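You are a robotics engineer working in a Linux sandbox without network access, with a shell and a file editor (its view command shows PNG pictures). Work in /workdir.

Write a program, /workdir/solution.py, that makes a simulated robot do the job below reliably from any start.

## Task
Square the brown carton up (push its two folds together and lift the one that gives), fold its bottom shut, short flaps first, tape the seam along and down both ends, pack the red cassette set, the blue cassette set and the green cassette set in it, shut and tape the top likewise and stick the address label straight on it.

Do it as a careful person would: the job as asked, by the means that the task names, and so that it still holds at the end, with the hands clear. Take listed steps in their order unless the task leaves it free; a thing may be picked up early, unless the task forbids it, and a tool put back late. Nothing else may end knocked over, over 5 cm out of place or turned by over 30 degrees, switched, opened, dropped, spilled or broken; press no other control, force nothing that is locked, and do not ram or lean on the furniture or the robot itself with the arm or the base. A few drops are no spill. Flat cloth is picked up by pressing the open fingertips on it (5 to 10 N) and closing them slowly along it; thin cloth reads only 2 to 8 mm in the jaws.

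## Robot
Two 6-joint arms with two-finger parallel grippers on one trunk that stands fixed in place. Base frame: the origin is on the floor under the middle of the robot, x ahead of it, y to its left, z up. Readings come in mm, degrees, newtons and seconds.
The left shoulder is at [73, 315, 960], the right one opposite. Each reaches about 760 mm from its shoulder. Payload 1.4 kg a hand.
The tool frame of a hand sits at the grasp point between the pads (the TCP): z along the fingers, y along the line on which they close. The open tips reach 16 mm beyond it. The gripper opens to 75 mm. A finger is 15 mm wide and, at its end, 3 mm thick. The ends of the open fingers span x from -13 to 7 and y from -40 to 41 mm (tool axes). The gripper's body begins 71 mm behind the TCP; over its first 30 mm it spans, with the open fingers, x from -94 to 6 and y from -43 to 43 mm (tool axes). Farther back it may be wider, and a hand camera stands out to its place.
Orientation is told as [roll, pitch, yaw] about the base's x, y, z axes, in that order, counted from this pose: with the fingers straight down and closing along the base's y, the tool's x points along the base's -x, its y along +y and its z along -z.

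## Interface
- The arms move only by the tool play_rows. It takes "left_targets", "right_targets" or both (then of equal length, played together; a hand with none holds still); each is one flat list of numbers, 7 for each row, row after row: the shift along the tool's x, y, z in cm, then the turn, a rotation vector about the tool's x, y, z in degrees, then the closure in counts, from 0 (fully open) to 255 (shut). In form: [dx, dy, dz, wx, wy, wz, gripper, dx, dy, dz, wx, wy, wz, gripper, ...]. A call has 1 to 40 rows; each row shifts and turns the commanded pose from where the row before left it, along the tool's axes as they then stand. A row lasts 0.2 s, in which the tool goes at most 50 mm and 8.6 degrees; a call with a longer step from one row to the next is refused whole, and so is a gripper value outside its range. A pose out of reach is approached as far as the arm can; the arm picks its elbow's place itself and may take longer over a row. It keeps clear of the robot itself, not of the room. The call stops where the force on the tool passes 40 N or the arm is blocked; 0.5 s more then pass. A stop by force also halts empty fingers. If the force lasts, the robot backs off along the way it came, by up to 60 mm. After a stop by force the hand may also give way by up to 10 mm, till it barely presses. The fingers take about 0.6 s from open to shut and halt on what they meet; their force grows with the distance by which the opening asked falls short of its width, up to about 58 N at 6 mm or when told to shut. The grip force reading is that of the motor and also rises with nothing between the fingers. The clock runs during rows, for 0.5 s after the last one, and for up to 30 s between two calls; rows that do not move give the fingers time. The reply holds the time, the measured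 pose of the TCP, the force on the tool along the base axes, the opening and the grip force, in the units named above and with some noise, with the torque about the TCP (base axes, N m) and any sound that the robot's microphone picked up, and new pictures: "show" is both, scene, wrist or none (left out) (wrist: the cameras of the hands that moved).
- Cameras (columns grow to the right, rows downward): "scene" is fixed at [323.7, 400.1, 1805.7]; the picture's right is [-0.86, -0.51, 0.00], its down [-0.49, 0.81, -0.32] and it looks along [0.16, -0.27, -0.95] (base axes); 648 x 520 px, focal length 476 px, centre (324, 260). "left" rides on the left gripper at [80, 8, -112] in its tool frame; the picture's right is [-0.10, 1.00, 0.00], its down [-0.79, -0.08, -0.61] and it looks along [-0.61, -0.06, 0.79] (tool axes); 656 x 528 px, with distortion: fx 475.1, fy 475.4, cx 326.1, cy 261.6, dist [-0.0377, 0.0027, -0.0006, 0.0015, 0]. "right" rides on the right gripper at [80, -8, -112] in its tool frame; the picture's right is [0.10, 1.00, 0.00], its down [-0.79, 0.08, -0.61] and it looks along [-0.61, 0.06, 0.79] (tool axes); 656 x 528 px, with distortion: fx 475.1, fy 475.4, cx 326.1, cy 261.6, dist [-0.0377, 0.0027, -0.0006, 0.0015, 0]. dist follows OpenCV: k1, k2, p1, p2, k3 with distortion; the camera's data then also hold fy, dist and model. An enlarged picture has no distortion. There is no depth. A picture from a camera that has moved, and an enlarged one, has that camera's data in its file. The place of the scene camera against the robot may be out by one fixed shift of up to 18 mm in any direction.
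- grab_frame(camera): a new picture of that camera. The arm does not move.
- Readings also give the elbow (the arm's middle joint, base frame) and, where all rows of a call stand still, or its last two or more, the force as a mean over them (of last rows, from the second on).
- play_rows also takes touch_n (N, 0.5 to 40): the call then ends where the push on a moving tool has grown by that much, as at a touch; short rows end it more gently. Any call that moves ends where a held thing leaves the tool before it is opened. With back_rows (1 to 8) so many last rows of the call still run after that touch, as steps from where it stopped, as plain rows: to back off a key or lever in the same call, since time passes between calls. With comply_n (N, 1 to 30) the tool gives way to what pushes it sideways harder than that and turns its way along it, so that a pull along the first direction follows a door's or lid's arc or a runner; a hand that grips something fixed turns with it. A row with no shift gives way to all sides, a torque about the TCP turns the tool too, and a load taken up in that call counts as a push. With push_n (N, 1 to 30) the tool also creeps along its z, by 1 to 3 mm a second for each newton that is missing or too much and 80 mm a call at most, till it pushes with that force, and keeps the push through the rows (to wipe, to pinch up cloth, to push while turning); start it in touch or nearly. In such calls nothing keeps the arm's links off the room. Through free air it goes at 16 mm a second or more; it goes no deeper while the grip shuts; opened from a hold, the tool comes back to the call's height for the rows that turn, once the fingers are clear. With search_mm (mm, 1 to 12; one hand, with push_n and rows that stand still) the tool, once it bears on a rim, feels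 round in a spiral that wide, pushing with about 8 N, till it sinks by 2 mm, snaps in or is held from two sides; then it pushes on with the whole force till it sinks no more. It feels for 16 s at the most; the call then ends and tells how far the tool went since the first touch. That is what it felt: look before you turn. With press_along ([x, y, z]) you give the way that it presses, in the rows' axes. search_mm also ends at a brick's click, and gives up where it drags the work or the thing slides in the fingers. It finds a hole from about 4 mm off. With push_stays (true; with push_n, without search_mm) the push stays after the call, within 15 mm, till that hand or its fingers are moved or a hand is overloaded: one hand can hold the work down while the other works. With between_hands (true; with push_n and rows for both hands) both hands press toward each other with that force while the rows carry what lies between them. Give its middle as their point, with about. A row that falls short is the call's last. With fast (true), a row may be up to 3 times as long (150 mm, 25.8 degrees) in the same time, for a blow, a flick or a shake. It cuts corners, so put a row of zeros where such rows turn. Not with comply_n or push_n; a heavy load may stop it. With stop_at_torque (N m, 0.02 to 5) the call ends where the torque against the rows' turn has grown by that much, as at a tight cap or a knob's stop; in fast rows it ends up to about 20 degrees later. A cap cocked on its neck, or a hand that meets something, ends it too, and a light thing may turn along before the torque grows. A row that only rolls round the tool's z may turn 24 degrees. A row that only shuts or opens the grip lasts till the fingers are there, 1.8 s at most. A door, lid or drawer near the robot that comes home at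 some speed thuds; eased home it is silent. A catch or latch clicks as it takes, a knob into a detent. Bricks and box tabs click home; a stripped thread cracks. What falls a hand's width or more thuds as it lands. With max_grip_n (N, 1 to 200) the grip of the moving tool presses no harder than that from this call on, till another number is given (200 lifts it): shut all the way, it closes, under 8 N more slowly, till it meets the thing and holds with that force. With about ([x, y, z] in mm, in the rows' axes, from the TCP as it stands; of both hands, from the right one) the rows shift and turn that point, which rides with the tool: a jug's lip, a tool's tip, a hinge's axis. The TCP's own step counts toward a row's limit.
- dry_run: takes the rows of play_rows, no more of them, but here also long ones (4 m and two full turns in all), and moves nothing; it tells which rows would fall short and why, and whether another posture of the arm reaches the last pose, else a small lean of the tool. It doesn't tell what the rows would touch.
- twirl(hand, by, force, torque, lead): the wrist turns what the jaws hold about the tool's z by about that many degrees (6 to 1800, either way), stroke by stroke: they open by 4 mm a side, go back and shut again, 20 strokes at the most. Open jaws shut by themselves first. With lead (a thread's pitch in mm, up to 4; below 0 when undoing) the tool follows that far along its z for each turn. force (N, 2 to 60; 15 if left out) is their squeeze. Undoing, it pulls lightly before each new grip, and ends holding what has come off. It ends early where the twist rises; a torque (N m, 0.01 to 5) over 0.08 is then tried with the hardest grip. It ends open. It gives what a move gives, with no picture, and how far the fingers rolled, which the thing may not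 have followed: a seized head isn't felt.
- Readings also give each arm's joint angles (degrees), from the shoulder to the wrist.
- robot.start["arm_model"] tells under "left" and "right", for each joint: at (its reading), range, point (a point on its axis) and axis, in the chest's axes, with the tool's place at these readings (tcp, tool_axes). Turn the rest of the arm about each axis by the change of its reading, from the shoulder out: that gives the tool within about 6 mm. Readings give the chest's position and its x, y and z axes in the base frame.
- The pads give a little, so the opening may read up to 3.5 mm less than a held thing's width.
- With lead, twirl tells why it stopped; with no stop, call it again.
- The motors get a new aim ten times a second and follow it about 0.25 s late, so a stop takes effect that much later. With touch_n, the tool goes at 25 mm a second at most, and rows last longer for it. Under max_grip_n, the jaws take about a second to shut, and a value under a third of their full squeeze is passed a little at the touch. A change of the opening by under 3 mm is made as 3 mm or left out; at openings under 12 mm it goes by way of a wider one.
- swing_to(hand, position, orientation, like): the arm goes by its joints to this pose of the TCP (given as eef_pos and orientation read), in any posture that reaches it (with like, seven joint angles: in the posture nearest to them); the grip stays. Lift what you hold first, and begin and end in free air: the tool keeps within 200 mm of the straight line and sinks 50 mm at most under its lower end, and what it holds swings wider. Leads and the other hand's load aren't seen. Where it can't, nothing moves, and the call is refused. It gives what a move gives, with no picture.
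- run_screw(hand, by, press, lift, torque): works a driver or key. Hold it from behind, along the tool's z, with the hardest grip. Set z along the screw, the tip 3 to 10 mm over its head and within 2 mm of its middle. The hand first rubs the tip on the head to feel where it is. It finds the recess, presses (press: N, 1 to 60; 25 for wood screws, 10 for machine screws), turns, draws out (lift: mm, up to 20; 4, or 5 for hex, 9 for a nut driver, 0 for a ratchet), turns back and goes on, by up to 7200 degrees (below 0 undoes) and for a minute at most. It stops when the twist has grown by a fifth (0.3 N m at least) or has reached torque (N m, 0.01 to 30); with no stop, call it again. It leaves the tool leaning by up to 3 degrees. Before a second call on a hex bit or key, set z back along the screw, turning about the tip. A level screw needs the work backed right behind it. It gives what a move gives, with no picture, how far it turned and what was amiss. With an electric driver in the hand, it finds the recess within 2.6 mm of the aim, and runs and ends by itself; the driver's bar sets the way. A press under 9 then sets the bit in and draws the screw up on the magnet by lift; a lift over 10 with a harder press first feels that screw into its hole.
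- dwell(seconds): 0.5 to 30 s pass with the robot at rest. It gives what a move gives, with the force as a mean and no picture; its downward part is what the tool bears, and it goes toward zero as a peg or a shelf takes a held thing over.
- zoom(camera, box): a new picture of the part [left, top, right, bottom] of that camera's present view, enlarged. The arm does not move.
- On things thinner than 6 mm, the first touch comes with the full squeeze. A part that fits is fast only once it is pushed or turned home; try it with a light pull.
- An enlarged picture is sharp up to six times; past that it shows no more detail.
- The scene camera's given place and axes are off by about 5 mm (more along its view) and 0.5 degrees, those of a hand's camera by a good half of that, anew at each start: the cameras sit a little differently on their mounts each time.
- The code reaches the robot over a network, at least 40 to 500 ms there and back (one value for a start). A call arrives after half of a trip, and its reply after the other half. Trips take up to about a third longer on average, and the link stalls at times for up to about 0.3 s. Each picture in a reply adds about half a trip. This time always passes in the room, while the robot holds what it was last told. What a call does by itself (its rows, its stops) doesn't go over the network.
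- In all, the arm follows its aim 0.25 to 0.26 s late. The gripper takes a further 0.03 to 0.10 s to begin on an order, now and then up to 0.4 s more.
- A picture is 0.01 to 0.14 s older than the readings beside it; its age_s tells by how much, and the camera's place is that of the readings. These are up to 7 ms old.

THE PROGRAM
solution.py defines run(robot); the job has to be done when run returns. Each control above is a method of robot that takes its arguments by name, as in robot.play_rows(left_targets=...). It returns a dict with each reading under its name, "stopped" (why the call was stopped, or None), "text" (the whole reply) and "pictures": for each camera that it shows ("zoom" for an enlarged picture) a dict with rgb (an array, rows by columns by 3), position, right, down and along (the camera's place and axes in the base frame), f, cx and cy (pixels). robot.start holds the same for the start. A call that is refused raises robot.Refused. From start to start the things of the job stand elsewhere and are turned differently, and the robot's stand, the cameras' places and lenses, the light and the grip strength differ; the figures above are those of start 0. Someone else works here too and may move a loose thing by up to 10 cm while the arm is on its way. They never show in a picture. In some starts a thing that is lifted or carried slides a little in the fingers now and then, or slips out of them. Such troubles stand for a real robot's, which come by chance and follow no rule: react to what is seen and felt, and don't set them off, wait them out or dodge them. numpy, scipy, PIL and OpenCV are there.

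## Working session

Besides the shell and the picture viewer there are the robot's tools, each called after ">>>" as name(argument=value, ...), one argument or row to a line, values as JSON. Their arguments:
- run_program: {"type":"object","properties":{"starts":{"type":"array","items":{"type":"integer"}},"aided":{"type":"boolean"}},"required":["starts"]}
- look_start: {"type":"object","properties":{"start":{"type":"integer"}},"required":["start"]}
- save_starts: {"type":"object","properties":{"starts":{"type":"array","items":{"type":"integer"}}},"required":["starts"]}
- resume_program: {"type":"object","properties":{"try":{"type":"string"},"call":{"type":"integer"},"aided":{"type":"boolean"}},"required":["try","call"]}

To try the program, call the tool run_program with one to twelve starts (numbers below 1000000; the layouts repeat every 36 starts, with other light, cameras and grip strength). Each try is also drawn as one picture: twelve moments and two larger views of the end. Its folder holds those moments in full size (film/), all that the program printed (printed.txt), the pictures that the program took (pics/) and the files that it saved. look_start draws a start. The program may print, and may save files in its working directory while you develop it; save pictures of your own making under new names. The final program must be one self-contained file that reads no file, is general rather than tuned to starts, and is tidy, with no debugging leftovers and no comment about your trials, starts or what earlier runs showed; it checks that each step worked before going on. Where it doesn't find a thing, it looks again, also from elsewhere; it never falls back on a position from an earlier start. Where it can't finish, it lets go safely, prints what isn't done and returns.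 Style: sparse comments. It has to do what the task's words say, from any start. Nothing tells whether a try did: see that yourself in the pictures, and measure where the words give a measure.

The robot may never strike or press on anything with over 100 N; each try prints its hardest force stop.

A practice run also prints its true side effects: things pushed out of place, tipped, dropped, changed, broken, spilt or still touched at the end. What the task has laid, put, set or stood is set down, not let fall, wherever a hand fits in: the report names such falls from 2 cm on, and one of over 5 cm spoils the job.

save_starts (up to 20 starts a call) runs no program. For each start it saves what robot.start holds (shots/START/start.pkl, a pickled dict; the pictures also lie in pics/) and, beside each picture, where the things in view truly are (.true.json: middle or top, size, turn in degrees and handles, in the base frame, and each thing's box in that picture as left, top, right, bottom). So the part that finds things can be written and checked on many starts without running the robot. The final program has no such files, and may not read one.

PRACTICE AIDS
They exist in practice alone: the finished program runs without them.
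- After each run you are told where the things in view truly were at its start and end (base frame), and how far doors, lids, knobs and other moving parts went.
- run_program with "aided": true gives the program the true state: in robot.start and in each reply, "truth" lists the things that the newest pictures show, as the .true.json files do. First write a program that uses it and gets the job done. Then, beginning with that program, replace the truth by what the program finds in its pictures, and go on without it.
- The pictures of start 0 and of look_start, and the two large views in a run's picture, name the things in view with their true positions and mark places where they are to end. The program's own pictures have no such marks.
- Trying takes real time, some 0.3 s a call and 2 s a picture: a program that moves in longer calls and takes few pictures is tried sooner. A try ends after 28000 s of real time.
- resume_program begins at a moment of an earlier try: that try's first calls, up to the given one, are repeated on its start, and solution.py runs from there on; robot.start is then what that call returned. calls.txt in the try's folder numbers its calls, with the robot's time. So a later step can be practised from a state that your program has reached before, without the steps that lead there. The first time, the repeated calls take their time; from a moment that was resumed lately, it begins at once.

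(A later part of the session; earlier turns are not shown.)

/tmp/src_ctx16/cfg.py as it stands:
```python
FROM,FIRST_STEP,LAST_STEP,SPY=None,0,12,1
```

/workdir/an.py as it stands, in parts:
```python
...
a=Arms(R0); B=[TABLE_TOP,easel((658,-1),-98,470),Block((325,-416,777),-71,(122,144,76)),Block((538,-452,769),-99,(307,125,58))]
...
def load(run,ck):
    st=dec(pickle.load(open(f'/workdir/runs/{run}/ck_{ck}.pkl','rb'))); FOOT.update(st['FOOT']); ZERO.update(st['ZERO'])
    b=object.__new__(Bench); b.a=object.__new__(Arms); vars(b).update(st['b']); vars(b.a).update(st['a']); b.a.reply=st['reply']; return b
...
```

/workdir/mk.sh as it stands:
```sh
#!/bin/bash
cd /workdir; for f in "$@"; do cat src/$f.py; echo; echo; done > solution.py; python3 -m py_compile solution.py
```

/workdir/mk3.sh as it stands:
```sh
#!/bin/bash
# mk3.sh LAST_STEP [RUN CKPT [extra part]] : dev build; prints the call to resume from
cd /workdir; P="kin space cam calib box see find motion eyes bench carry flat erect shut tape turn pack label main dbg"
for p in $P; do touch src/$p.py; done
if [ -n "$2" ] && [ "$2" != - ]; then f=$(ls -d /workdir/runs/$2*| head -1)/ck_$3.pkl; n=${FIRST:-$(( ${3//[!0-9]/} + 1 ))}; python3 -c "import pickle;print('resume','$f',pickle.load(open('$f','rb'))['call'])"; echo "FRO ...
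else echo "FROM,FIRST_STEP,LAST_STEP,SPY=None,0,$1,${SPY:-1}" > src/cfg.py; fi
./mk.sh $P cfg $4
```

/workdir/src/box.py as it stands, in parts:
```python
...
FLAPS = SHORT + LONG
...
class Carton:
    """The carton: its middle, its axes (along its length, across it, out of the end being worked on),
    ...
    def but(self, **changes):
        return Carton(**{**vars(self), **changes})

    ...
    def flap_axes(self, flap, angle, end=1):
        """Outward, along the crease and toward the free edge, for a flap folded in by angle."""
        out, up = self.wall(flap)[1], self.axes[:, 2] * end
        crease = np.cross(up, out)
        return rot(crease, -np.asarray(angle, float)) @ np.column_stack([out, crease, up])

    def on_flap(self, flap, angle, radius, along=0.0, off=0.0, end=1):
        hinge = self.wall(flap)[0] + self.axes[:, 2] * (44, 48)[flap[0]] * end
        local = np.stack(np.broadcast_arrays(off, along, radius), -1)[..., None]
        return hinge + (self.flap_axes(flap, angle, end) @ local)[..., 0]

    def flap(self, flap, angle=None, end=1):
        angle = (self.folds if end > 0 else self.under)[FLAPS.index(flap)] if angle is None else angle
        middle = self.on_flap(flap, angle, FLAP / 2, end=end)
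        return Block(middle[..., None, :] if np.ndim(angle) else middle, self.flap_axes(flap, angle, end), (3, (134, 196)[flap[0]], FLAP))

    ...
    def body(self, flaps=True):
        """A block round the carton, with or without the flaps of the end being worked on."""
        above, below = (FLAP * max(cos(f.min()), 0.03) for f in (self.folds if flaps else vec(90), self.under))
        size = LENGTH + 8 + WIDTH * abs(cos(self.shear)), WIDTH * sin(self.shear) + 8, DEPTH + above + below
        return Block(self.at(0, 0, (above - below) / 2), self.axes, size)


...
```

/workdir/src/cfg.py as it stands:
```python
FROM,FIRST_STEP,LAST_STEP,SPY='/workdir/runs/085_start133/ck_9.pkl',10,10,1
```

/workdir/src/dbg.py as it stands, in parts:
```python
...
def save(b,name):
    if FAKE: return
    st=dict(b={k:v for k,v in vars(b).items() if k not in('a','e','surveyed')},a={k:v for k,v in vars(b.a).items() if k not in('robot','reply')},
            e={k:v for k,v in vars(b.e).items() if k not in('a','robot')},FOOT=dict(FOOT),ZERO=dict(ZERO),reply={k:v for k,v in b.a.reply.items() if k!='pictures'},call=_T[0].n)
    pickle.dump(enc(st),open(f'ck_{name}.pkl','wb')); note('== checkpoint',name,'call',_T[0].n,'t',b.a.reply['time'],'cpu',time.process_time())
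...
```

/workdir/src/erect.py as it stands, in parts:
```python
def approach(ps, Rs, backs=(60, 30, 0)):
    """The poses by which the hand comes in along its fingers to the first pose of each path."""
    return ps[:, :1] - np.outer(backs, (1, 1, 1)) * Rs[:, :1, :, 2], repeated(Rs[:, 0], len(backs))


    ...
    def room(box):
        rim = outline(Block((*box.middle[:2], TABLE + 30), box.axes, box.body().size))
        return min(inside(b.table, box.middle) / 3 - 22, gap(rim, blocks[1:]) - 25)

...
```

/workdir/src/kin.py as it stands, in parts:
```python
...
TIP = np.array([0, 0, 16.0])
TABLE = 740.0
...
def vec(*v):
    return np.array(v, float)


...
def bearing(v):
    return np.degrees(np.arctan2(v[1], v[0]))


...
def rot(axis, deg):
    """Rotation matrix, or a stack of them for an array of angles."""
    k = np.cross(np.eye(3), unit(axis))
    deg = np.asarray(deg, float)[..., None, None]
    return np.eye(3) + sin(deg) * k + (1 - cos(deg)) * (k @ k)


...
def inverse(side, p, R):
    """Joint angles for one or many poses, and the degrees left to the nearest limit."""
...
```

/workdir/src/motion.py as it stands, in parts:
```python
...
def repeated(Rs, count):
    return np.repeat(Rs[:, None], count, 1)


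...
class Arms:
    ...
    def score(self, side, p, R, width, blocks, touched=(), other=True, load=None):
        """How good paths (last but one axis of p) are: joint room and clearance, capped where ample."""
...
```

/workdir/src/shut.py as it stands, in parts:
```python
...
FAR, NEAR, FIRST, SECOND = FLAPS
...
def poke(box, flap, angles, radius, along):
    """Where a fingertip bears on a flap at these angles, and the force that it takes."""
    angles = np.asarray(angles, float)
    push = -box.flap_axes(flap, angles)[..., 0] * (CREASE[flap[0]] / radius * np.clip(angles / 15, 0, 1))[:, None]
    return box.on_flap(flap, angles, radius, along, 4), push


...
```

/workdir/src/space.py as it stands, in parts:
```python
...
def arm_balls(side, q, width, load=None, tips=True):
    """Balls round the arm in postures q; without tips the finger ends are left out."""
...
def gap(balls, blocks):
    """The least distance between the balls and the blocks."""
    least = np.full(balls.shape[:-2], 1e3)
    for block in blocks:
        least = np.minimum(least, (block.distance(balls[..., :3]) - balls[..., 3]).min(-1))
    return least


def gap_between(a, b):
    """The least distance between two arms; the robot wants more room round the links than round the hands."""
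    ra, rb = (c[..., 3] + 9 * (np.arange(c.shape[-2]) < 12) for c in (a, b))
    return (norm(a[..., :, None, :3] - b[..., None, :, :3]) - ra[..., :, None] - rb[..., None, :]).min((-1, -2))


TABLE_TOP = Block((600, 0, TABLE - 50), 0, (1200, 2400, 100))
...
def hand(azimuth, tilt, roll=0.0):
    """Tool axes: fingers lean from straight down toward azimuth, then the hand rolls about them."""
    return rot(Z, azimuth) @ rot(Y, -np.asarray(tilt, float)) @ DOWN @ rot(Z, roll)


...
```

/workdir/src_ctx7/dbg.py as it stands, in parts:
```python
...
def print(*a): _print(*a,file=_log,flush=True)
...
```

>>> resume_program(
  try="085_start133",
  call=572,
  aided=true,
)

```text
start 133: the program ran to its end; ended at 1059 s after 107 calls; force stops 0; side effects: none; picture: runs/086_start133/film.png
truly, at the start (base frame, mm): brown carton middle [490.0, 52.0, 742.0], turned -92.0 degrees; cassette set middle [382.0, 279.0, 776.0], turned -84.0 degrees; brown carton inside top [448.0, 54.0, 813.0], turned -92.0 degrees; cassette set middle [552.0, 309.0, 776.0], turned 20.0 degrees; cassette set middle [572.0, 446.0, 776.0], turned 102.0 degrees; address label middle [381.0, -296.0, 815.0], turned -113.0 degrees; label feeder middle [405.0, -306.0, 777.0], turned -113.0 degrees; brown carton left bottom flap middle [411.0, 85.0, 748.0], turned to 0.0 degrees (shut 90.0, open 0.0); brown carton front bottom flap middle [406.0, 55.0, 742.0], turned to 0.0 degrees (shut 90.0, open 0.0); brown carton left wall middle [491.0, 82.0, 748.0], turned to 2.0 degrees (shut 90.0, open 0.0); red tape gun middle [589.0, -357.0, 769.0], turned -79.0 degrees; brown carton right bottom flap middle [403.0, -115.0, 744.0], turned to -0.0 degrees (shut 90.0, open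 0.0); brown carton left top flap middle [571.0, 79.0, 748.0], turned to 0.0 degrees (shut 90.0, open 0.0); brown carton back bottom flap middle [401.0, -85.0, 751.0], turned to 0.0 degrees (shut 90.0, open 0.0); brown carton right wall middle [483.0, -118.0, 744.0], turned to 2.0 degrees (shut 90.0, open 0.0); brown carton front top flap middle [573.0, 49.0, 742.0], turned to 0.0 degrees (shut 90.0, open 0.0)
truly, at the end (base frame, mm): brown carton middle [457.0, -92.0, 790.0], turned 147.0 degrees; cassette set middle [538.0, -59.0, 783.0], turned 58.0 degrees; cassette set middle [496.0, -29.0, 780.0], turned -123.0 degrees; address label middle [381.0, -296.0, 815.0], turned -113.0 degrees; brown carton front top flap middle [466.0, -77.0, 869.0], turned to 29.9 degrees (shut 90.0, open 0.0); brown carton right top flap middle [439.0, 4.0, 837.0], turned to 86.1 degrees (shut 90.0, open 0.0); brown carton back top flap middle [521.0, 10.0, 865.0], turned to 40.8 degrees (shut 90.0, open 0.0); brown carton right wall middle [409.0, 23.0, 790.0], turned to 89.6 degrees (shut 90.0, open 0.0); brown carton back wall middle [534.0, 29.0, 790.0], turned to 90.4 degrees (shut 90.0, open 0.0); brown carton left top flap middle [551.0, -67.0, 837.0], turned to 85.4 degrees (shut 90.0, open 0.0); label feeder middle [405.0, -306.0, 777.0], turned -113.0 degrees; brown carton front bottom flap middle [476.0, -62.0, 742.0], turned to 90.0 degrees (shut 90.0, open 0.0); brown carton left wall middle [581.0, -86.0, 790.0], turned to 89.6 degrees (shut 90.0, open 0.0); brown carton left bottom flap middle [551.0, -67.0, 745.0], turned to 89.7 degrees (shut 90.0, open 0.0); red tape gun middle [584.0, -353.0, 769.0], turned -78.0 degrees
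truly, parts that move: brown carton left bottom flap turns from 90 (shut) to 0 (open) degrees: 0 at the start, 0 to 98.9 on the way, 89.7 at the end; brown carton front bottom flap turns from 90 (shut) to 0 (open) degrees: 0 at the start, -1 to 90.3 on the way, 90 at the end; brown carton left wall turns from 90 (shut) to 0 (open) degrees: 2 at the start, 2 to 118 on the way, 89.6 at the end; brown carton right bottom flap turns from 90 (shut) to 0 (open) degrees: -0 at the start, -0.1 to 97.2 on the way, 89.8 at the end; brown carton left top flap turns from 90 (shut) to 0 (open) degrees: 0 at the start, 0 to 96.3 on the way, 85.4 at the end; brown carton back bottom flap turns from 90 (shut) to 0 (open) degrees: 0 at the start, -15.4 to 90.3 on the way, 90 at the end; brown carton right wall turns from 90 (shut) to 0 (open) degrees: 2 at the start, 2 to 118 on the way, 89.6 at the end; brown carton front top flap turns from 90 (shut) to 0 (open) degrees: 0 at the start, -1.4 to 55.1 on the way, 29.9 at the end
```

```bash
cd /workdir; sed -n '/^straddle/,$p' runs/086_start133/log.txt | sed -E 's/[BFLR]b:[0-9]+ //g' | cut -c1-200; ls runs/086_start133/pics | tail -40 | tr '\n' ' '; cat pc.py
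```

```text
straddle 10.2 [[-0.59 -0.   -0.81] [ 0.    1.    0.  ] [ 0.81  0.   -0.59]]
moved? [ 0.8 -0.5 -1.6 -0.3] 87.5 1280
  #601 row2 W 89.7 Ft:-1 Rt:1 ([487.5 -47.5 790. ]) ((146.0 90)) (l (1 -1 1) (-2 1 0) 74.9) (r (1 1 1) (2 0 0) 74.9)
     tips [-107.1    0.3  100.5] [ 66.7 -26.2 105.2]
  #603 row4 W 89.7 Ft:-1 Lt:13 Rt:15 ([487.5 -47.5 790. ]) ((146.0 90)) (l (5 -4 7) (-2 2 1) 74.9) (r (-13 6 -1) (5 -2 -1) 74.9)
     tips [-92.9   0.2  96. ] [ 50.6 -25.7 102.7]
  #605 row6 W 89.7 Ft:-1 Lt:24 Rt:25 ([487.5 -47.5 790. ]) ((146.0 90)) (l (8 -6 8) (-4 2 1) 74.9) (r (-17 8 -4) (4 -2 4) 74.9)
     tips [-87.2   0.9  83.8] [ 38.7 -25.6  98.6]
  #607 row8 W 89.7 Ft:-1 Lt:38 Rt:43 ([487.5 -47.5 790. ]) ((146.0 90)) (l (2 -2 2) (-5 3 4) 74.6) (r (-15 6 -5) (1 -3 2) 74.9)
     tips [-75.8   0.6  76.1] [ 26.9 -25.3  91.4]
  #609 row10 W 89.7 Ft:-1 Lt:48 Rt:61 ([487.5 -47.5 790. ]) ((146.0 90)) (l (-2 1 -4) (-4 3 4) 74.6) (r (-13 4 -5) (1 -2 3) 74.9)
     tips [-69.4   0.5  67.5] [ 18.9 -25.3  84.9]
  #611 row12 W 89.7 Ft:-1 Lt:54 Rt:83 ([487.5 -47.5 790. ]) ((146.0 90)) (l (-6 6 -10) (-1 2 4) 74.9) (r (-12 4 -5) (2 -1 3) 74.9)
     tips [-62.   -0.6  55.3] [ 15.3 -25.5  80.6]
  #613 row14 W 89.7 Ft:-1 Lt:59 Rt:101 ([487.5 -47.5 790. ]) ((146.0 90)) (l (-11 9 -15) (0 -1 5) 74.9) (r (-10 4 -4) (0 -2 4) 74.9)
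     tips [-58.9  -0.2  42.2] [ 12.1 -25.9  75.2]
  #615 row16 W 89.7 Ft:-1 Lt:83 Rt:101 ([487.5 -47.5 790. ]) ((146.0 90)) (l (-11 9 -15) (0 0 5) 74.9) (r (-6 2 -4) (0 -1 4) 74.9)
     tips [-59.   -0.1  42.2] [  3.8 -26.   52.6]
  #617 row17 W 89.7 Ft:-1 Lt:94 Rt:101 ([487.5 -47.5 790. ]) ((146.0 90)) (l (-11 9 -15) (0 0 5) 74.9) (r (-4 1 -2) (-2 -1 4) 74.9)
     tips [-58.9  -0.1  42.2] [  3.2 -25.5  40.7]
right [  3.2 -25.5  40.7] left [-58.9  -0.1  42.2]
right [  1.1 -25.2  39.6] left [-58.9  -0.1  42.2]
right [ -1.4 -25.1  39.4] left [-58.9  -0.1  42.2]
  #620 straddled W 89.7 Ft:-1 Lt:96 Rt:101 ([487.5 -47.5 790. ]) ((146.0 90)) (l (-11 9 -15) (0 0 5) 74.9) (r (-6 2 -1) (3 0 2) 74.9)
first 4.0 [-87.5  72.5 104. ] [[-0.42 -0.01 -0.91] [ 0.    1.   -0.01] [ 0.91 -0.   -0.42]]
  #630 row2 W 89.7 Bt:62 Ft:-1 Lt:88 Rt:88 ([489. -49. 790.]) ((146.0 90)) (l (-2 2 -6) (0 -1 5) 3.0) (r (0 0 2) (1 0 -1) 74.9)
     tips [-71.9  26.8  71.1] [ -7.1 -56.9 125.5]
  #632 row4 W 89.7 Bt:75 Ft:-1 Lt:89 Rt:89 ([489. -49. 790.]) ((146.0 90)) (l (-1 2 -6) (-2 2 5) 3.0) (r (0 0 2) (0 1 0) 74.9)
     tips [-72.   23.6  61.1] [ -7.1 -56.9 125.6]
  #634 row6 W 89.7 Bt:75 Ft:-1 Lt:89 Rt:89 ([489. -49. 790.]) ((146.0 90)) (l (-1 2 -6) (-2 1 4) 3.0) (r (0 0 2) (0 0 -1) 74.9)
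     tips [-71.9  23.5  61. ] [ -7.1 -56.9 125.7]
  #636 row8 W 89.7 Bt:75 Ft:-1 Lt:89 Rt:89 ([489. -49. 790.]) ((146.0 90)) (l (-1 2 -6) (-1 1 4) 3.0) (r (0 0 2) (0 0 -1) 74.9)
     tips [-71.9  23.5  61. ] [ -7.  -56.8 125.8]
  #638 row10 W 89.7 Bt:75 Ft:-1 Lt:89 Rt:89 ([489. -49. 790.]) ((146.0 90)) (l (-1 2 -6) (-1 1 4) 3.0) (r (0 0 1) (0 0 -1) 74.9)
     tips [-71.9  23.5  61. ] [ -7.1 -56.7 125.9]
  #640 row12 W 89.7 Bt:75 Ft:-1 Lt:89 Rt:89 ([489. -49. 790.]) ((146.0 90)) (l (-1 2 -6) (-1 1 4) 3.0) (r (0 0 1) (0 0 -1) 74.9)
     tips [-71.9  23.5  61. ] [ -7.1 -56.7 125.9]
  #642 row14 W 89.7 Bt:75 Ft:-1 Lt:89 Rt:89 ([489. -49. 790.]) ((146.0 90)) (l (-1 2 -6) (-1 1 4) 3.0) (r (0 0 1) (1 0 0) 74.9)
     tips [-71.9  23.5  61. ] [ -7.  -56.6 126. ]
  #644 row16 W 89.7 Bt:75 Ft:-1 Lt:89 Rt:89 ([489. -49. 790.]) ((146.0 90)) (l (-1 2 -6) (-1 1 4) 3.0) (r (0 0 1) (0 0 0) 74.9)
     tips [-72.   23.6  61. ] [ -7.  -56.8 126.1]
  #646 row41 W 89.7 Bt:70 Ft:-1 Lt:88 Rt:88 ([489.  -49.5 790. ]) ((146.0 90)) (l (-1 2 -6) (2 0 1) 3.0) (r (0 0 1) (0 0 0) 74.9)
     tips [-71.9  25.   65.5] [ -7.  -56.6 126.4]
  #647 first W 89.7 Bt:70 Ft:-1 Lt:88 Rt:88 ([489.  -49.5 790. ]) ((146.0 90)) (l (-1 2 -6) (2 0 1) 3.0) (r (0 0 1) (0 0 0) 74.9)
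second 15.0 [[-0.   -0.87 -0.5 ] [-1.   -0.   -0.  ] [ 0.    0.5  -0.87]]
  #650 row2 W 89.7 Bt:70 Ft:-1 Lt:88 Rt:88 ([489.  -49.5 790. ]) ((146.0 90)) (l (-1 2 -6) (1 -1 0) 3.0) (r (0 0 -1) (1 0 0) 4.6)
     tips [-72.   25.2  65.5] [-62.5 -85.2 107.4]
  #652 row4 W 89.7 Bt:70 Ft:8 Lt:88 Rt:88 ([489.  -49.5 790. ]) ((146.0 90)) (l (-2 -3 -6) (0 0 2) 2.6) (r (7 6 4) (-4 -4 -1) 0.0)
     tips [-71.5  24.2  65.5] [-63.8 -68.7 108.5]
  #654 row6 W 89.7 Bt:70 Ft:22 Lt:88 Rt:88 ([489. -49. 790.]) ((146.0 90)) (l (-3 -8 -6) (-2 3 3) 2.6) (r (13 13 7) (-4 -5 2) 0.0)
     tips [-70.6  22.2  65.5] [-63.  -51.2 106.8]
  #656 row8 W 89.7 Bt:70 Ft:31 Lt:88 Rt:88 ([489. -49. 790.]) ((146.0 90)) (l (-3 -7 -6) (2 0 3) 2.6) (r (11 11 5) (-4 -5 2) 0.0)
     tips [-70.8  22.5  65.5] [-63.7 -42.3 102.3]
  #658 row10 W 89.7 Bt:58 Ft:38 Lt:87 Rt:88 ([489. -49. 790.]) ((146.0 90)) (l (-3 -6 -5) (-1 1 0) 3.0) (r (9 9 2) (-5 -5 4) 0.0)
     tips [-70.8  27.1  74.2] [-63.7 -35.2  97.5]
  #660 row12 W 89.6 Bt:45 Ft:46 Lt:87 Rt:86 ([491.5 -46.  790. ]) ((146.0 90)) (l (-5 -6 -6) (4 -1 0) 3.0) (r (5 5 -1) (-3 -4 3) 0.0)
     tips [-71.5  36.6  82.7] [-63.1 -26.4  89.9]
  #662 row14 W 89.6 Bt:46 Ft:53 Lt:87 Rt:87 ([492.5 -43.  790. ]) ((146.0 90)) (l (-6 -5 -5) (4 4 -1) 3.0) (r (1 0 -11) (-5 -13 21) 0.0)
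     tips [-72.3  39.9  81.7] [-64.3 -18.8  81.4]
  #664 row16 W 89.6 Bt:49 Ft:55 Lt:87 Rt:87 ([496.5 -29.5 790. ]) ((147.0 90)) (l (-6 -11 -3) (7 5 1) 3.0) (r (-4 -9 -20) (-7 -16 30) 0.0)
     tips [-77.2  49.3  80.1] [-67.2 -13.   69.1]
  #666 row31 W 89.6 Bt:49 Ft:55 Lt:87 Rt:87 ([496.5 -29.5 790. ]) ((147.0 90)) (l (-6 -12 -3) (7 5 0) 3.0) (r (-3 -9 -20) (-7 -15 30) 0.0)
     tips [-77.4  49.4  79.8] [-67.3 -13.1  68.9]
  #667 second W 89.6 Bt:49 Ft:55 Lt:87 Rt:87 ([496.5 -29.5 790. ]) ((147.0 90)) (l (-6 -12 -3) (7 5 0) 3.0) (r (-3 -9 -20) (-7 -15 30) 0.0)
  lift -0.5 (97.2)
  seen [494.  -30.7 790. ] -32.6 90.5 [83.6 92.3 40.6 29.8] | W 89.6 Bt:41 Ft:30 Lt:85 Rt:86 ([495.5 -31.5 790. ]) ((147.0 90))
== checkpoint 10 call 679 t 1058.9 cpu 8.9
DONE
690_zoom.json 690_zoom.png 692_zoom.json 692_zoom.png 694_zoom.json 694_zoom.png 696_zoom.json 696_zoom.png 698_zoom.json 698_zoom.png 700_zoom.json 700_zoom.png 701_zoom.json 701_zoom.png 704_zoom.json 704_zoom.png 706_zoom.json 706_zoom.png 708_zoom.json 708_zoom.png 710_zoom.json 710_zoom.png 712_zoom.json 712_zoom.png 714_zoom.json 714_zoom.png 716_zoom.json 716_zoom.png 718_zoom.json 718_zoom.png 720_zoom.json 720_zoom.png 721_zoom.json 721_zoom.png 730_left.json 730_left.png 732_right.json 732_right.png 733_zoom.json 733_zoom.png from tools import *
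# pc.py COLS W RUN:call,call ... : pictures taken at these calls
import re
ims=[]
for spec in sys.argv[3:]:
    run,calls=spec.split(':'); d='runs/'+run
    pics=sorted((f for f in glob.glob(d+'/pics/*.png') if not os.path.basename(f).startswith('000')),key=lambda f:int(os.path.basename(f).split('_')[0]))
    takes=[int(l.split()[0]) for l in open(d+'/calls.txt') if l.split()[-1] in ('zoom','grab_frame')]
    for c in map(int,calls.split(',')):
        k=min(range(len(takes)),key=lambda i:abs(takes[i]-c))
        im=(255*(np.array(Image.open(pics[k]).convert('RGB'))/255.)**.7).astype(np.uint8); cv2.putText(im,f'{run[-2:]} #{takes[k]}',(4,22),0,.8,(255,255,0),2); ims.append(im)
grid(ims,int(sys.argv[1]),int(sys.argv[2]))
```

```bash
cd /workdir && python3 - <<'E'
from PIL import Image
import numpy as np
ims=[Image.open(f'runs/086_start133/pics/{n}_zoom.png').convert('RGB') for n in (714,716,718,721)]
w,h=ims[0].size; print(w,h)
out=Image.new('RGB',(1400,1120))
for i,im in enumerate(ims):
    im=im.crop((w*0.22,h*0.2,w*0.78,h*0.76)).resize((700,560),Image.LANCZOS); im=Image.fromarray((255*(np.array(im)/255.)**.65).astype(np.uint8)); out.paste(im,(700*(i%2),560*(i//2)))
out.save('/tmp/m.png')
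E
```

```text
648 520
```

View /tmp/m.png

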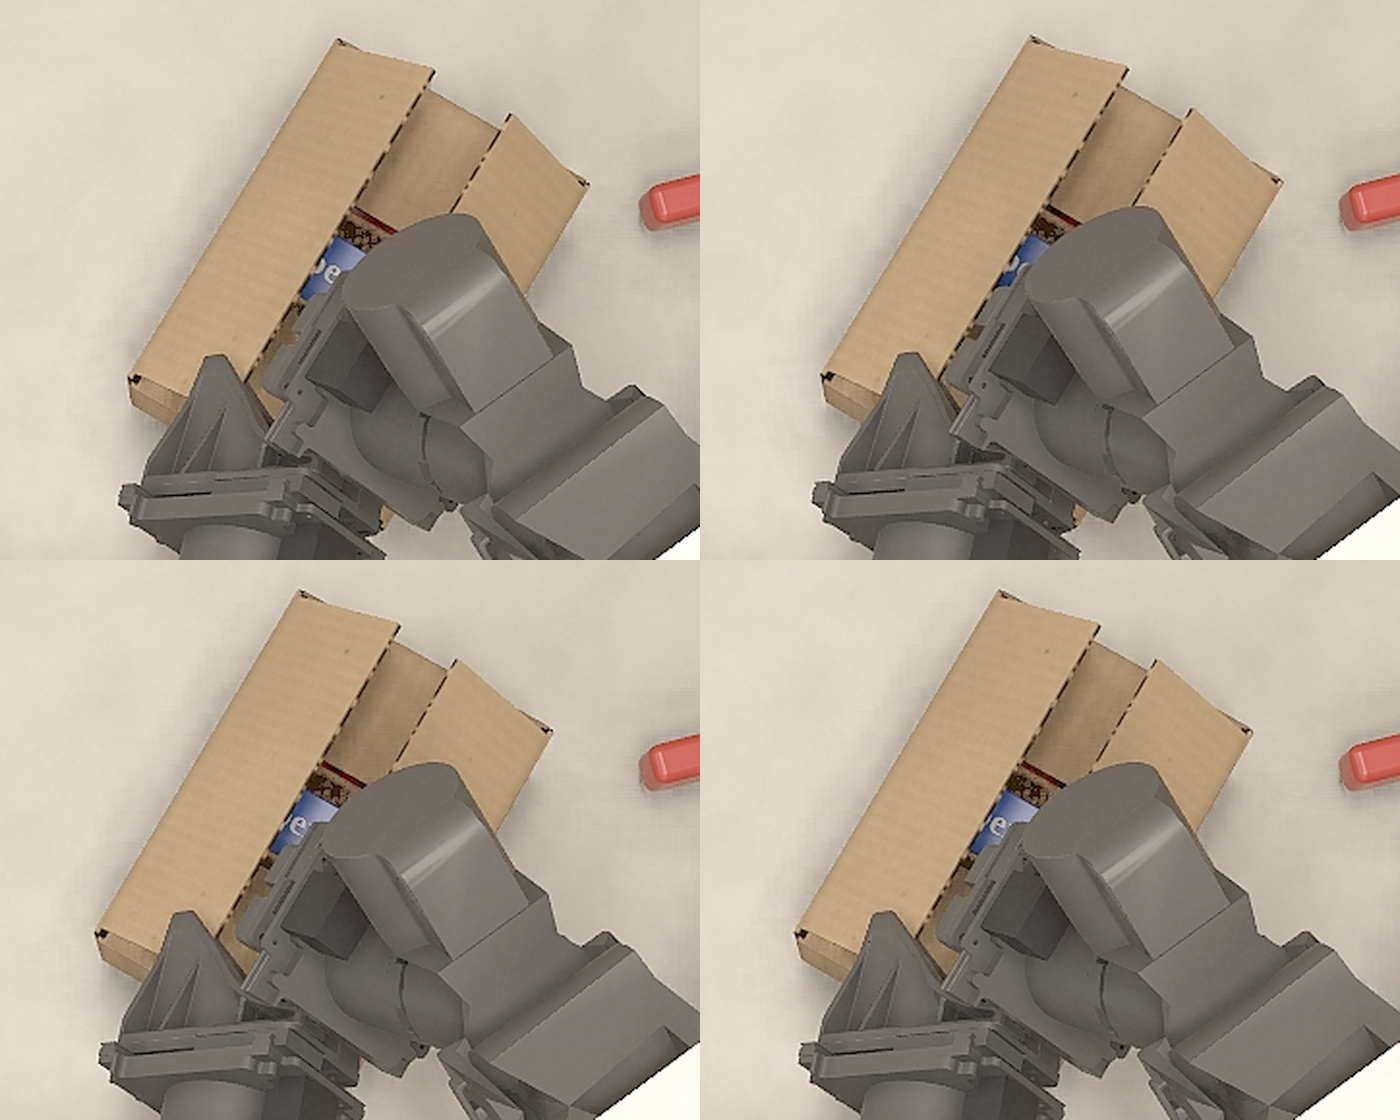

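```bash
cd /workdir && for d in runs/08[345]_start*; do echo -n "$(basename $d | cut -c10-) "; awk '/^>> 6/{f=1} /^>> 7/{f=0} f' $d/log.txt | grep -E '^first|first \(|second \(' | head -3 | sed -E 's/^first ([-0-9.]+) (\[[^]]*\]) \[(\[[^]]*\]).*/\1 \2 \3/; s/.*first (\(l .*) \(r.*/\1/; s/.*second .*\(r/(r/' | tr '\n' ' ' | tr -s ' '; echo; done | awk 'NR%2'; ./mk3.sh 12 - ; cat > t138.py <<'E'
from an import *
def table(a,box,blocks):
    box = box.but(folds=(95, 95, *box.folds[2:]))
    opts=np.array(list(itertools.product((82,88), (36,42, 50, 56), (58,65, 72, 80,90,100), (76, 70))), float)
    along, radius, lean, last = opts.T[..., None]
    angles = min(box.folds[2], 40) + (last - min(box.folds[2], 40)) * np.linspace(0, 1, 13)
    ps, Rs = box.on_flap(FIRST, angles, radius, along), box.flap_axes(FIRST, angles) @ rot(X, 180 - lean) @ rot(Z, -90)
    near = [box.body(False)] + [box.flap(f) for f in FLAPS if f != FIRST]
    s1=a.score('left', ps[:, ::3], Rs[:, ::3], 6, blocks, [], False); s2=a.score('left', ps[:, ::3], Rs[:, ::3], 6, [], near, False)
    s3=a.score('left', *approach(ps, Rs), 36, blocks + near, other=False)
    S=np.minimum(np.minimum(s1,s2),s3).reshape(2,4,6,2)
    for r,row in zip((36,42,50,56),S[1]): print(r,' | '.join('%5.1f %5.1f'%tuple(x) for x in row))
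b=load('085_start138',9)
for p,h in (((455,-30,-40),50),((485,-50,-35),50),((485,30,-20),50),((485,-50,-40),119)):
    print(p,h); table(b.a,Carton((*p[:2],TABLE+h),p[2],under=[90*(h<60)]*4),[TABLE_TOP])
E
python3 t138.py
```

```text
108 4.7 [-83.4 75.8 103.9] [-0.31 -0.07 -0.95] (l (-1 1 -7) (-1 2 3) 2.9) (r (-9 -5 -7) (0 -1 5) 0.0) 
110 7.0 [-88.3 70.7 104. ] [-0.31 0.02 -0.95] (l (-2 1 -4) (2 -2 1) 2.9) (r (-9 -9 -10) (0 -1 5) 0.0) 
112 5.0 [-86. 74.4 103.9] [-0.31 -0.04 -0.95] (l (0 0 -5) (1 0 1) 2.9) (r (-10 -7 -8) (0 0 5) 0.0) 
114 6.1 [-87.1 71.2 104. ] [-0.31 0.01 -0.95] (l (-1 -2 -5) (0 -1 1) 2.8) (r (-8 -7 -9) (1 0 6) 0.0) 
116 5.9 [-87. 73.1 104. ] [-0.31 -0.02 -0.95] (l (3 -1 -4) (2 -1 2) 2.9) (r (-6 -7 -9) (0 0 5) 0.0) 
118 5.0 [-71.3 72.9 104. ] [-0.17 -0.02 -0.98] (l (0 2 -8) (0 0 3) 2.9) (r (-10 -3 -9) (1 -1 5) 0.0) 
120 5.0 [-70.9 72.5 104. ] [-0.17 -0.01 -0.98] (l (-1 3 -8) (0 0 3) 2.8) (r (-14 -4 -9) (1 -1 6) 0.0) 
122 5.0 [-77.4 73.4 104. ] [-0.17 -0.03 -0.98] (l (-2 2 -8) (0 1 3) 2.6) (r (-10 -5 -7) (0 -2 5) 0.0) 
124 5.0 [-72.3 74.1 104. ] [-0.17 -0.04 -0.98] (l (-1 -1 -7) (0 0 3) 2.9) (r (-12 -5 -8) (1 -1 5) 0.0) 
126 5.0 [-70.8 73.8 104. ] [-0.17 -0.03 -0.98] (l (0 3 -10) (0 1 3) 2.9) (r (-10 -3 -7) (1 -1 5) 0.0) 
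128 5.3 [-86.4 72.6 104. ] [-0.31 -0.01 -0.95] (l (-4 0 -7) (1 0 2) 3.0) (r (-7 -5 -8) (0 -1 5) 0.0) 
130 5.0 [-70.8 76.1 103.8] [-0.17 -0.07 -0.98] (l (-1 -3 -7) (1 1 4) 3.0) (r (-10 -5 -5) (1 -2 5) 0.0) 
132 5.0 [-70.8 72.1 104. ] [-0.17 -0. -0.98] (l (-2 4 -12) (-2 1 8) 3.1) (r (-11 -7 -1) (-2 -2 15) 0.0) 
134 7.0 [-88.2 72.3 104. ] [-0.31 -0.01 -0.95] (l (0 0 -5) (0 -1 -1) 2.7) (r (-7 -7 -8) (0 -1 5) 0.0) 
136 
138 5.4 [-86.4 73.3 104. ] [-0.17 -0.02 -0.98] (l (-2 1 -5) (1 -2 0) 2.8) (r (-5 -6 -7) (0 0 6) 0.0) 
140 6.0 [-87. 72.3 104. ] [-0.31 -0.01 -0.95] (l (-5 0 -5) (0 0 1) 3.0) (r (-7 -8 -8) (0 0 5) 0.0) 
142 5.3 [-88.2 73.6 104. ] [-0.31 -0.03 -0.95] (l (-2 0 -5) (0 0 1) 2.8) (r (-6 -8 -8) (-1 -2 5) 0.0) 
(455, -30, -40) 50
36  -5.1  -0.2 |  -9.8  -5.9 | -17.7 -12.6 | -25.4 -22.1 | -33.3 -31.8 | -58.6 -58.6
42  -7.1  -2.0 |  -9.0  -7.3 | -17.0 -11.8 | -24.9 -21.4 | -32.9 -31.4 | -57.4 -57.4
50  -9.7  -2.1 |  -8.0  -9.0 | -16.1 -10.7 | -24.2 -20.5 | -32.4 -30.7 | -55.6 -55.6
56 -11.7  -3.0 |  -7.1 -10.0 | -15.3  -9.8 | -23.6 -19.7 | -32.0 -30.1 | -54.0 -54.0
(485, -50, -35) 50
36  -0.0   2.2 |   0.5   6.7 |  -7.4  -2.7 | -15.2 -12.2 | -24.9 -24.9 | -50.1 -50.1
42  -3.8  -2.0 |   1.3   4.6 |  -6.7  -1.9 | -14.6 -11.4 | -22.9 -22.9 | -48.9 -48.9
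50  -2.7  -1.0 |   2.4   4.4 |  -5.7  -0.8 | -13.7 -10.4 | -22.2 -20.7 | -47.0 -47.0
56   0.2  -3.0 |   3.3   4.3 |  -4.9   0.1 | -13.1  -9.6 | -21.6 -20.0 | -45.6 -45.6
(485, 30, -20) 50
36  -0.0   2.2 |   0.0   4.4 | -10.7  -5.4 | -21.1 -17.8 | -43.3 -43.3 | -71.1 -71.1
42  -3.8  -2.0 |   1.1   4.2 |  -9.5  -4.1 | -20.1 -16.6 | -40.4 -40.4 | -70.0 -70.0
50  -2.7  -1.0 |   0.1   4.1 |  -8.0  -4.8 | -18.6 -15.0 | -36.2 -36.2 | -68.3 -68.3
56   0.2  -3.0 |  -0.8   4.1 |  -6.8  -5.2 | -17.5 -13.8 | -32.7 -32.7 | -66.8 -66.8
(485, -50, -40) 119
36  -0.0   2.2 |   3.6   6.7 |   3.9   7.0 |  -2.1   2.0 |  -9.4  -7.3 | -28.0 -28.0
42  -3.8  -2.0 |   4.3   4.6 |   4.8   8.0 |  -1.6   2.6 |  -9.0  -6.8 | -25.8 -25.8
50  -2.7  -1.0 |   4.3   4.4 |   6.0   9.5 |  -0.9   3.6 |  -8.4  -6.0 | -22.9 -22.9
56   0.2  -3.0 |   5.0   4.3 |   6.6  10.8 |  -0.4   4.3 |  -8.0  -5.4 | -20.6 -20.6
```

```bash
cd /workdir && awk '/^>> 6/{f=1} /^>> 7/{f=0} f' runs/085_start132/log.txt | cut -c1-230; echo; awk '/^>> 10/{f=1} /^>> 11/{f=0} f' runs/085_start142/log.txt | sed -E 's/[BFLR]b:[0-9]+ //g' | cut -c1-230; for d in runs/08[345]_start*; do grep -h 'straddled' $d/log.txt | sed -E 's/.*\(r /(r /' | tr '\n' ' '; echo $d; done | head -40
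```

```text
>> 6 fold the bottom shut
straddle 5.7 [[-0.59  0.   -0.81] [ 0.    1.   -0.  ] [ 0.81  0.   -0.59]]
moved? [ 0.1 -8.5 -2.  -1.5] 75.1 1890
STOP 525.0 stopped in row 2 (right hand): the force on the tool passed its limit at 46 N (the readings are from after the stop); the commanded pose is now the measured one
  lift 0.2 (93.6)
  seen [453.3  22.  859. ] -15.7 86.5 [-1.   1.7 -0.2 -3.9] | W 86.5 Bb:-3 Rb:-2 ([463.  24. 859.]) ((165.0 90))
straddle 9.7 [[-0.59  0.   -0.81] [-0.    1.    0.  ] [ 0.81 -0.   -0.59]]
resync right [ 0.1  0.3  2.9 -0.5 -0.2 -0. ]
moved? [-0.4  0.3  1.3 -0.6] 86.0 1930
right [  0.8 -21.   43.4] left [-58.2  -3.4  43.9]
  #332 straddled (l (-11 8 -15) (0 0 5) 74.8) (r (-3 -1 -5) (-1 -1 3) 74.8)
first 5.0 [-70.8  72.1 104. ] [[-0.17 -0.   -0.98] [-0.    1.   -0.  ] [ 0.98 -0.   -0.17]]
  #341 first (l (-2 4 -12) (-2 1 8) 3.1) (r (2 0 -1) (-2 -1 -1) 74.8)
second 15.0 [[ 0.   -0.87 -0.5 ] [-1.   -0.    0.  ] [-0.    0.5  -0.87]]
resync right [ 0.2  1.9 -0.2 -0.   2.4 -0.3]
  #344 second (l (-2 -3 -4) (4 1 0) 3.1) (r (-11 -7 -1) (-2 -2 15) 0.0)
resync right [-0.8 -1.3 -0.2 -0.  -1.8 -0.2]
  lift 0.5 (85.3 85.3 73.4 71.4)
  seen [453.3  27.3 859. ] -12.8 90.8 [85.6 86.9 36.6 48.4] | W 90.5 Bb:47 Fb:37 Lb:87 Rb:86 Bt:-5 Ft:1 ([463.5  29.5 859. ]) ((168.0 90))
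== checkpoint 6 call 357 t 599.6 cpu 160.2

>> 10 fold the top shut
spot 6.6 [500.  30. -25.]
square 10.3 90.4 46.0 (left right) [500.  30. -25.]
moved? [ 0.4  0.2 -1.5 -0.2] 88.0 1170
  #582 pinched (l (1 1 -3) (-1 1 0) 2.8) (r (1 -1 0) (-2 -3 2) 2.8)
  #583 sheared (l (2 -2 -3) (-4 3 -4) 2.8) (r (-1 -2 1) (1 0 0) 2.8)
  lift -0.9 (91.2)
  seen [498.7  35.6 790. ] -23.8 89.6 [-1.5 -1.4 -0.  -2. ] | W 89.5 ([502.  26. 790.]) ((155.0 90))
straddle 7.7 [[-0.59  0.   -0.81] [ 0.    1.    0.  ] [ 0.81  0.   -0.59]]
moved? [ 1.8  0.1 -1.4 -0. ] 90.8 1420
right [  5.9 -24.   41.3] left [-60.   -0.8  45.3]
right [  5.  -23.4  39. ] left [-61.   -0.7  44.2]
right [  3.2 -23.5  39.2] left [-61.3  -0.7  43.8]
right [ -2.7 -22.8  38.9] left [-62.   -0.6  43.3]
  #603 straddled (l (-9 6 -16) (0 -1 3) 74.8) (r (-16 3 -1) (4 0 3) 74.5)
first 2.2 [-87.5  72.   90. ] [[-0.42 -0.   -0.91] [ 0.    1.   -0.  ] [ 0.91 -0.   -0.42]]
  #612 first (l (-2 6 -12) (-4 2 8) 3.5) (r (0 -1 2) (1 1 0) 74.8)
second 15.0 [[-0.   -0.87 -0.5 ] [-1.   -0.   -0.  ] [ 0.    0.5  -0.87]]
STOP 1197.3 stopped in row 9 (right hand): the force on the tool passed its limit at 45 N (the readings are from after the stop); the commanded pose is now the measured one
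TROUBLE Blocked('a hand is held up at its work') shut_top shut fold_long work
resync right [ 0.4  0.5 -5.   3.9  2.   0. ]
  lift 1.6 (94.8)
  seen [493.   41.3 790. ] -19.5 89.5 [90.  90.  89.2  0.1] | W 89.6 Bt:33 Lt:84 Rt:85 ([497.5  32.5 790. ]) ((160.0 90))
spot 6.6 [500.  30. -25.]
first 3.6 [-87.4  36.   90.9] [[-0.42  0.58 -0.69] [ 0.    0.77  0.64] [ 0.91  0.27 -0.32]]
  #638 first (l (-2 4 -4) (2 -1 0) 2.8) (r (0 0 1) (1 0 0) 12.0)
second 15.0 [[-0.   -0.87 -0.5 ] [-1.    0.   -0.  ] [ 0.    0.5  -0.87]]
  #640 second (l (-2 -6 -2) (6 6 0) 3.0) (r (-5 -9 -27) (-3 -16 30) 0.0)
  lift -1.3 (96.6)
  seen [495.6  49.7 790. ] -19.9 90.2 [80.6 92.7 43.3 27.1] | W 89.2 Bt:41 Ft:29 Lt:85 Rt:87 ([498.5  40.5 790. ]) ((159.0 90))
first 5.0 [-88.3  39.9  86.3] [[-0.42  0.58 -0.69] [ 0.    0.77  0.64] [ 0.91  0.27 -0.32]]
  #658 first (l (-1 2 -4) (1 -1 0) 2.8) (r (0 0 0) (-1 0 0) 0.0)
second 15.0 [[-0.   -0.87 -0.5 ] [-1.    0.   -0.  ] [ 0.    0.5  -0.87]]
  #660 second (l (-3 4 -5) (1 0 0) 2.8) (r (-9 -13 -18) (1 -3 14) 0.0)
  lift 0.1 (98.0)
  seen [492.9  42.2 790. ] -18.1 90.5 [80.8 93.1 39.4 15.7] | W 89.2 Bt:40 Ft:16 Lt:85 Rt:86 ([496.   33.5 790. ]) ((161.0 90))
first 5.0 [-82.6  36.5  91.3] [[-0.42  0.57 -0.7 ] [ 0.    0.77  0.63] [ 0.91  0.27 -0.33]]
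  #678 first (l (-7 17 -29) (-8 3 18) 6.9) (r (0 0 0) (1 0 2) 0.0)
second 15.0 [[-0.   -0.87 -0.5 ] [-1.    0.   -0.  ] [ 0.    0.5  -0.87]]
  #680 second (l (-1 -10 -2) (4 6 -5) 3.0) (r (3 -1 -21) (-3 -17 29) 0.0)
  lift 0.0 (94.1)
  seen [494.9  53.1 790. ] -16.6 90.1 [80.2 93.6 42.2 25.1] | W 89.3 Bt:40 Ft:26 Lt:85 Rt:86 ([498.  44. 790.]) ((163.0 90))
first 5.4 [-88.1  36.   90.9] [[-0.42  0.58 -0.69] [ 0.    0.77  0.64] [ 0.91  0.27 -0.32]]
  #698 first (l (-1 2 -4) (1 -2 0) 2.8) (r (0 0 0) (-1 0 0) 0.0)
second 15.0 [[-0.   -0.87 -0.5 ] [-1.    0.   -0.  ] [ 0.    0.5  -0.87]]
  #700 second (l (-3 3 -4) (-1 1 0) 2.8) (r (-6 -10 -20) (0 -8 20) 0.0)
  lift -0.6 (97.0)
  seen [493.5  45.6 790. ] -15.1 90.5 [79.5 93.7 41.7 15.3] | W 89.1 Bt:40 Ft:16 Lt:85 Rt:87 ([496.5  36.5 790. ]) ((164.0 90))
first 6.1 [-88.7  39.9  86.3] [[-0.42  0.58 -0.69] [ 0.    0.77  0.64] [ 0.91  0.27 -0.32]]
  #718 first (l (0 1 -3) (0 0 2) 2.8) (r (0 0 0) (1 0 0) 0.0)
second 15.0 [[-0.   -0.87 -0.5 ] [-1.    0.   -0.  ] [ 0.    0.5  -0.87]]
  #720 second (l (-2 3 -3) (-1 1 1) 2.8) (r (-12 -14 -16) (2 -1 10) 0.0)
  lift -0.4 (98.9)
  seen [493.6  41.1 790. ] -15.9 90.8 [81.8 91.7 39.7 44.1] | W 89.1 Bt:40 Ft:42 Lt:87 Rt:87 ([496.5  32.  790. ]) ((164.0 90))
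== checkpoint 10 call 732 t 1494.7 cpu 279.9
(r (-12 4 -2) (4 -1 2) 74.9) (r (-10 2 -4) (4 -1 3) 74.9) runs/083_start108
(r (-5 4 -5) (2 0 2) 74.8) (r (-11 6 0) (4 -1 3) 74.8) runs/083_start109
(r (-10 0 -2) (4 1 3) 75.0) (r (-10 3 2) (3 0 2) 75.0) runs/083_start110
(r (-9 2 -2) (2 -1 3) 74.8) (r (-8 3 -1) (0 0 2) 74.8) runs/083_start111
(r (-8 4 0) (3 -1 2) 74.9) runs/083_start112
(r (-11 4 0) (3 1 3) 75.0) (r (-8 6 -1) (2 0 2) 75.0) runs/083_start113
(r (-8 0 -1) (0 0 1) 74.9) (r (-8 -1 -1) (4 1 3) 74.9) runs/083_start114
(r (-10 3 -4) (3 0 3) 74.9) (r (-8 5 -1) (2 0 3) 74.9) runs/083_start115
(r (-9 1 -1) (4 1 2) 74.9) (r (-9 3 -2) (3 1 2) 74.9) runs/083_start116
(r (-8 0 -1) (3 1 3) 74.9) (r (-16 4 0) (5 0 3) 74.5) runs/083_start117
(r (-7 3 -2) (-1 -2 1) 74.9) (r (-8 4 -1) (2 0 2) 74.9) runs/083_start118
(r (-9 1 -3) (3 0 3) 75.0) (r (-7 5 -1) (4 1 3) 75.0) runs/083_start119
(r (-10 3 -1) (3 1 2) 74.9) (r (-8 4 -1) (3 0 2) 74.9) runs/084_start120
(r (-11 4 -1) (4 -1 2) 74.8) (r (-11 3 -1) (3 1 2) 74.8) runs/084_start121
(r (-9 3 -1) (2 -1 3) 74.9) runs/084_start122
(r (-10 2 -1) (4 0 2) 74.9) (r (-8 -3 -5) (5 1 2) 74.9) runs/084_start123
(r (-9 1 -1) (4 1 2) 74.8) (r (-9 3 0) (2 0 2) 74.8) runs/084_start124
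(r (-9 -2 -1) (3 2 3) 75.0) (r (-9 1 -1) (3 1 2) 75.0) runs/084_start125
(r (-10 1 -5) (0 -1 2) 74.9) (r (-8 4 -1) (2 0 2) 74.9) runs/084_start126
(r (-8 4 -1) (2 0 4) 75.0) (r (-9 4 -1) (3 0 3) 75.0) runs/084_start127
(r (-13 2 0) (5 0 3) 74.8) (r (-9 1 1) (3 0 2) 75.0) runs/084_start128
(r (-9 2 -2) (3 0 3) 75.0) (r (-10 5 0) (3 -1 3) 75.0) runs/084_start129
(r (-6 -2 -1) (2 0 2) 75.0) (r (-6 3 0) (2 1 3) 75.0) runs/084_start130
(r (-9 1 -1) (2 0 3) 75.0) (r (-9 2 0) (3 -1 3) 75.0) runs/084_start131
(r (-3 -1 -5) (-1 -1 3) 74.8) (r (-9 -1 -2) (3 1 2) 74.8) runs/085_start132
(r (-8 3 -2) (3 0 3) 74.9) (r (-6 2 -1) (4 0 2) 74.9) runs/085_start133
(r (-11 -2 -1) (2 1 2) 75.0) (r (-15 3 0) (6 0 2) 74.7) runs/085_start134
(r (-5 -2 0) (2 -1 2) 74.9) (r (-5 1 -2) (1 0 3) 74.9) runs/085_start135
runs/085_start136
(r (-6 4 -1) (2 0 3) 75.0) (r (-3 5 -2) (1 0 2) 75.0) runs/085_start137
(r (-10 -2 -1) (4 1 3) 75.0) (r (-8 2 -1) (3 1 2) 75.0) runs/085_start138
(r (-9 4 0) (3 0 4) 75.0) (r (-10 2 -1) (3 -1 3) 75.0) runs/085_start139
(r (-12 0 -3) (5 0 2) 74.7) (r (-9 0 0) (3 0 2) 74.7) runs/085_start140
(r (-5 -3 -5) (-1 -2 3) 75.0) (r (-5 1 -3) (0 -3 3) 75.0) runs/085_start141
(r (-8 -3 -2) (3 0 3) 75.0) (r (-16 3 -1) (4 0 3) 74.5) runs/085_start142
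(r (-9 0 -4) (4 1 3) 74.8) (r (-11 2 1) (2 0 3) 74.8) runs/085_start143
```

```bash
cd /workdir && cat > t138.py <<'E'
from an import *
box=Carton((485,-50,TABLE+50),-35,under=[90]*4,folds=(95,95,0,0)); across=box.axes[:,1]
angles = vec(-18, -8, 0, 7, 15, 22, 27, 32, 36, 41, 46, 52, 60, 69, 78, 86)
def case(A,r,L,al=-62,az=0,tilt=30,roll=0):
    first=np.interp(angles,(31,51),(68,44))
    ps, Rs = box.on_flap(FIRST, first, r, A), box.flap_axes(FIRST, first) @ rot(X, 180 - L) @ rot(Z, -90)
    lb=arm_balls('left',inverse('left',ps,Rs)[0],3)
    tips,_=poke(box,SECOND,angles,60,al); R=hand(bearing(across)+az,tilt,roll); q,room=inverse('right',tips-R@TIP,repeated(R[None],16)[0])
    rb=arm_balls('right',q,0)
    hh=gap_between(lb,rb); hf=gap(lb,[box.flap(SECOND,angles)])
    print((A,r,L,al,az,tilt,roll),'hands',hh.min().round(),'at',angles[hh.argmin()],'flap',hf.min().round(),'at',angles[hf.argmin()],hf[8:].min().round(),'room',room.min().round())
for c in [(88,56,65),(88,50,65),(88,42,65),(85,50,65),(88,56,72),(86,56,72),(71,56,80),(78,42,65),(93,42,65),(93,42,72),(93,50,72),(93,42,65,-50),(93,42,65,-62,15),(93,42,65,-62,-15),(93,42,65,-62,0,42),(93,42,65,-62,0,30,-30),(93,42,65,-62,0,30,30)]: case(*c)
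E
python3 t138.py
```

```text
(88, 56, 65, -62, 0, 30, 0) hands -7.0 at 69.0 flap -0.0 at -8.0 4.0 room 57.0
(88, 50, 65, -62, 0, 30, 0) hands -6.0 at 78.0 flap -0.0 at 0.0 3.0 room 57.0
(88, 42, 65, -62, 0, 30, 0) hands -6.0 at 86.0 flap -0.0 at 7.0 3.0 room 57.0
(85, 50, 65, -62, 0, 30, 0) hands -9.0 at 78.0 flap -3.0 at 7.0 0.0 room 57.0
(88, 56, 72, -62, 0, 30, 0) hands 5.0 at 78.0 flap 8.0 at 41.0 8.0 room 57.0
(86, 56, 72, -62, 0, 30, 0) hands 3.0 at 78.0 flap 7.0 at 41.0 7.0 room 57.0
(71, 56, 80, -62, 0, 30, 0) hands 1.0 at 86.0 flap 3.0 at 36.0 3.0 room 57.0
(78, 42, 65, -62, 0, 30, 0) hands -13.0 at 86.0 flap -10.0 at 7.0 -7.0 room 57.0
(93, 42, 65, -62, 0, 30, 0) hands -2.0 at 86.0 flap 5.0 at 7.0 8.0 room 57.0
(93, 42, 72, -62, 0, 30, 0) hands 10.0 at 86.0 flap 17.0 at 41.0 17.0 room 57.0
(93, 50, 72, -62, 0, 30, 0) hands 9.0 at 86.0 flap 14.0 at 46.0 14.0 room 57.0
(93, 42, 65, -50, 0, 30, 0) hands 9.0 at 86.0 flap 5.0 at 7.0 8.0 room 56.0
(93, 42, 65, -62, 15, 30, 0) hands -3.0 at 86.0 flap 5.0 at 7.0 8.0 room 51.0
(93, 42, 65, -62, -15, 30, 0) hands -10.0 at 86.0 flap 5.0 at 7.0 8.0 room 59.0
(93, 42, 65, -62, 0, 42, 0) hands 0.0 at 86.0 flap 5.0 at 7.0 8.0 room 47.0
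(93, 42, 65, -62, 0, 30, -30) hands -23.0 at 78.0 flap 5.0 at 7.0 8.0 room 57.0
(93, 42, 65, -62, 0, 30, 30) hands 3.0 at 86.0 flap 5.0 at 7.0 8.0 room 56.0
```

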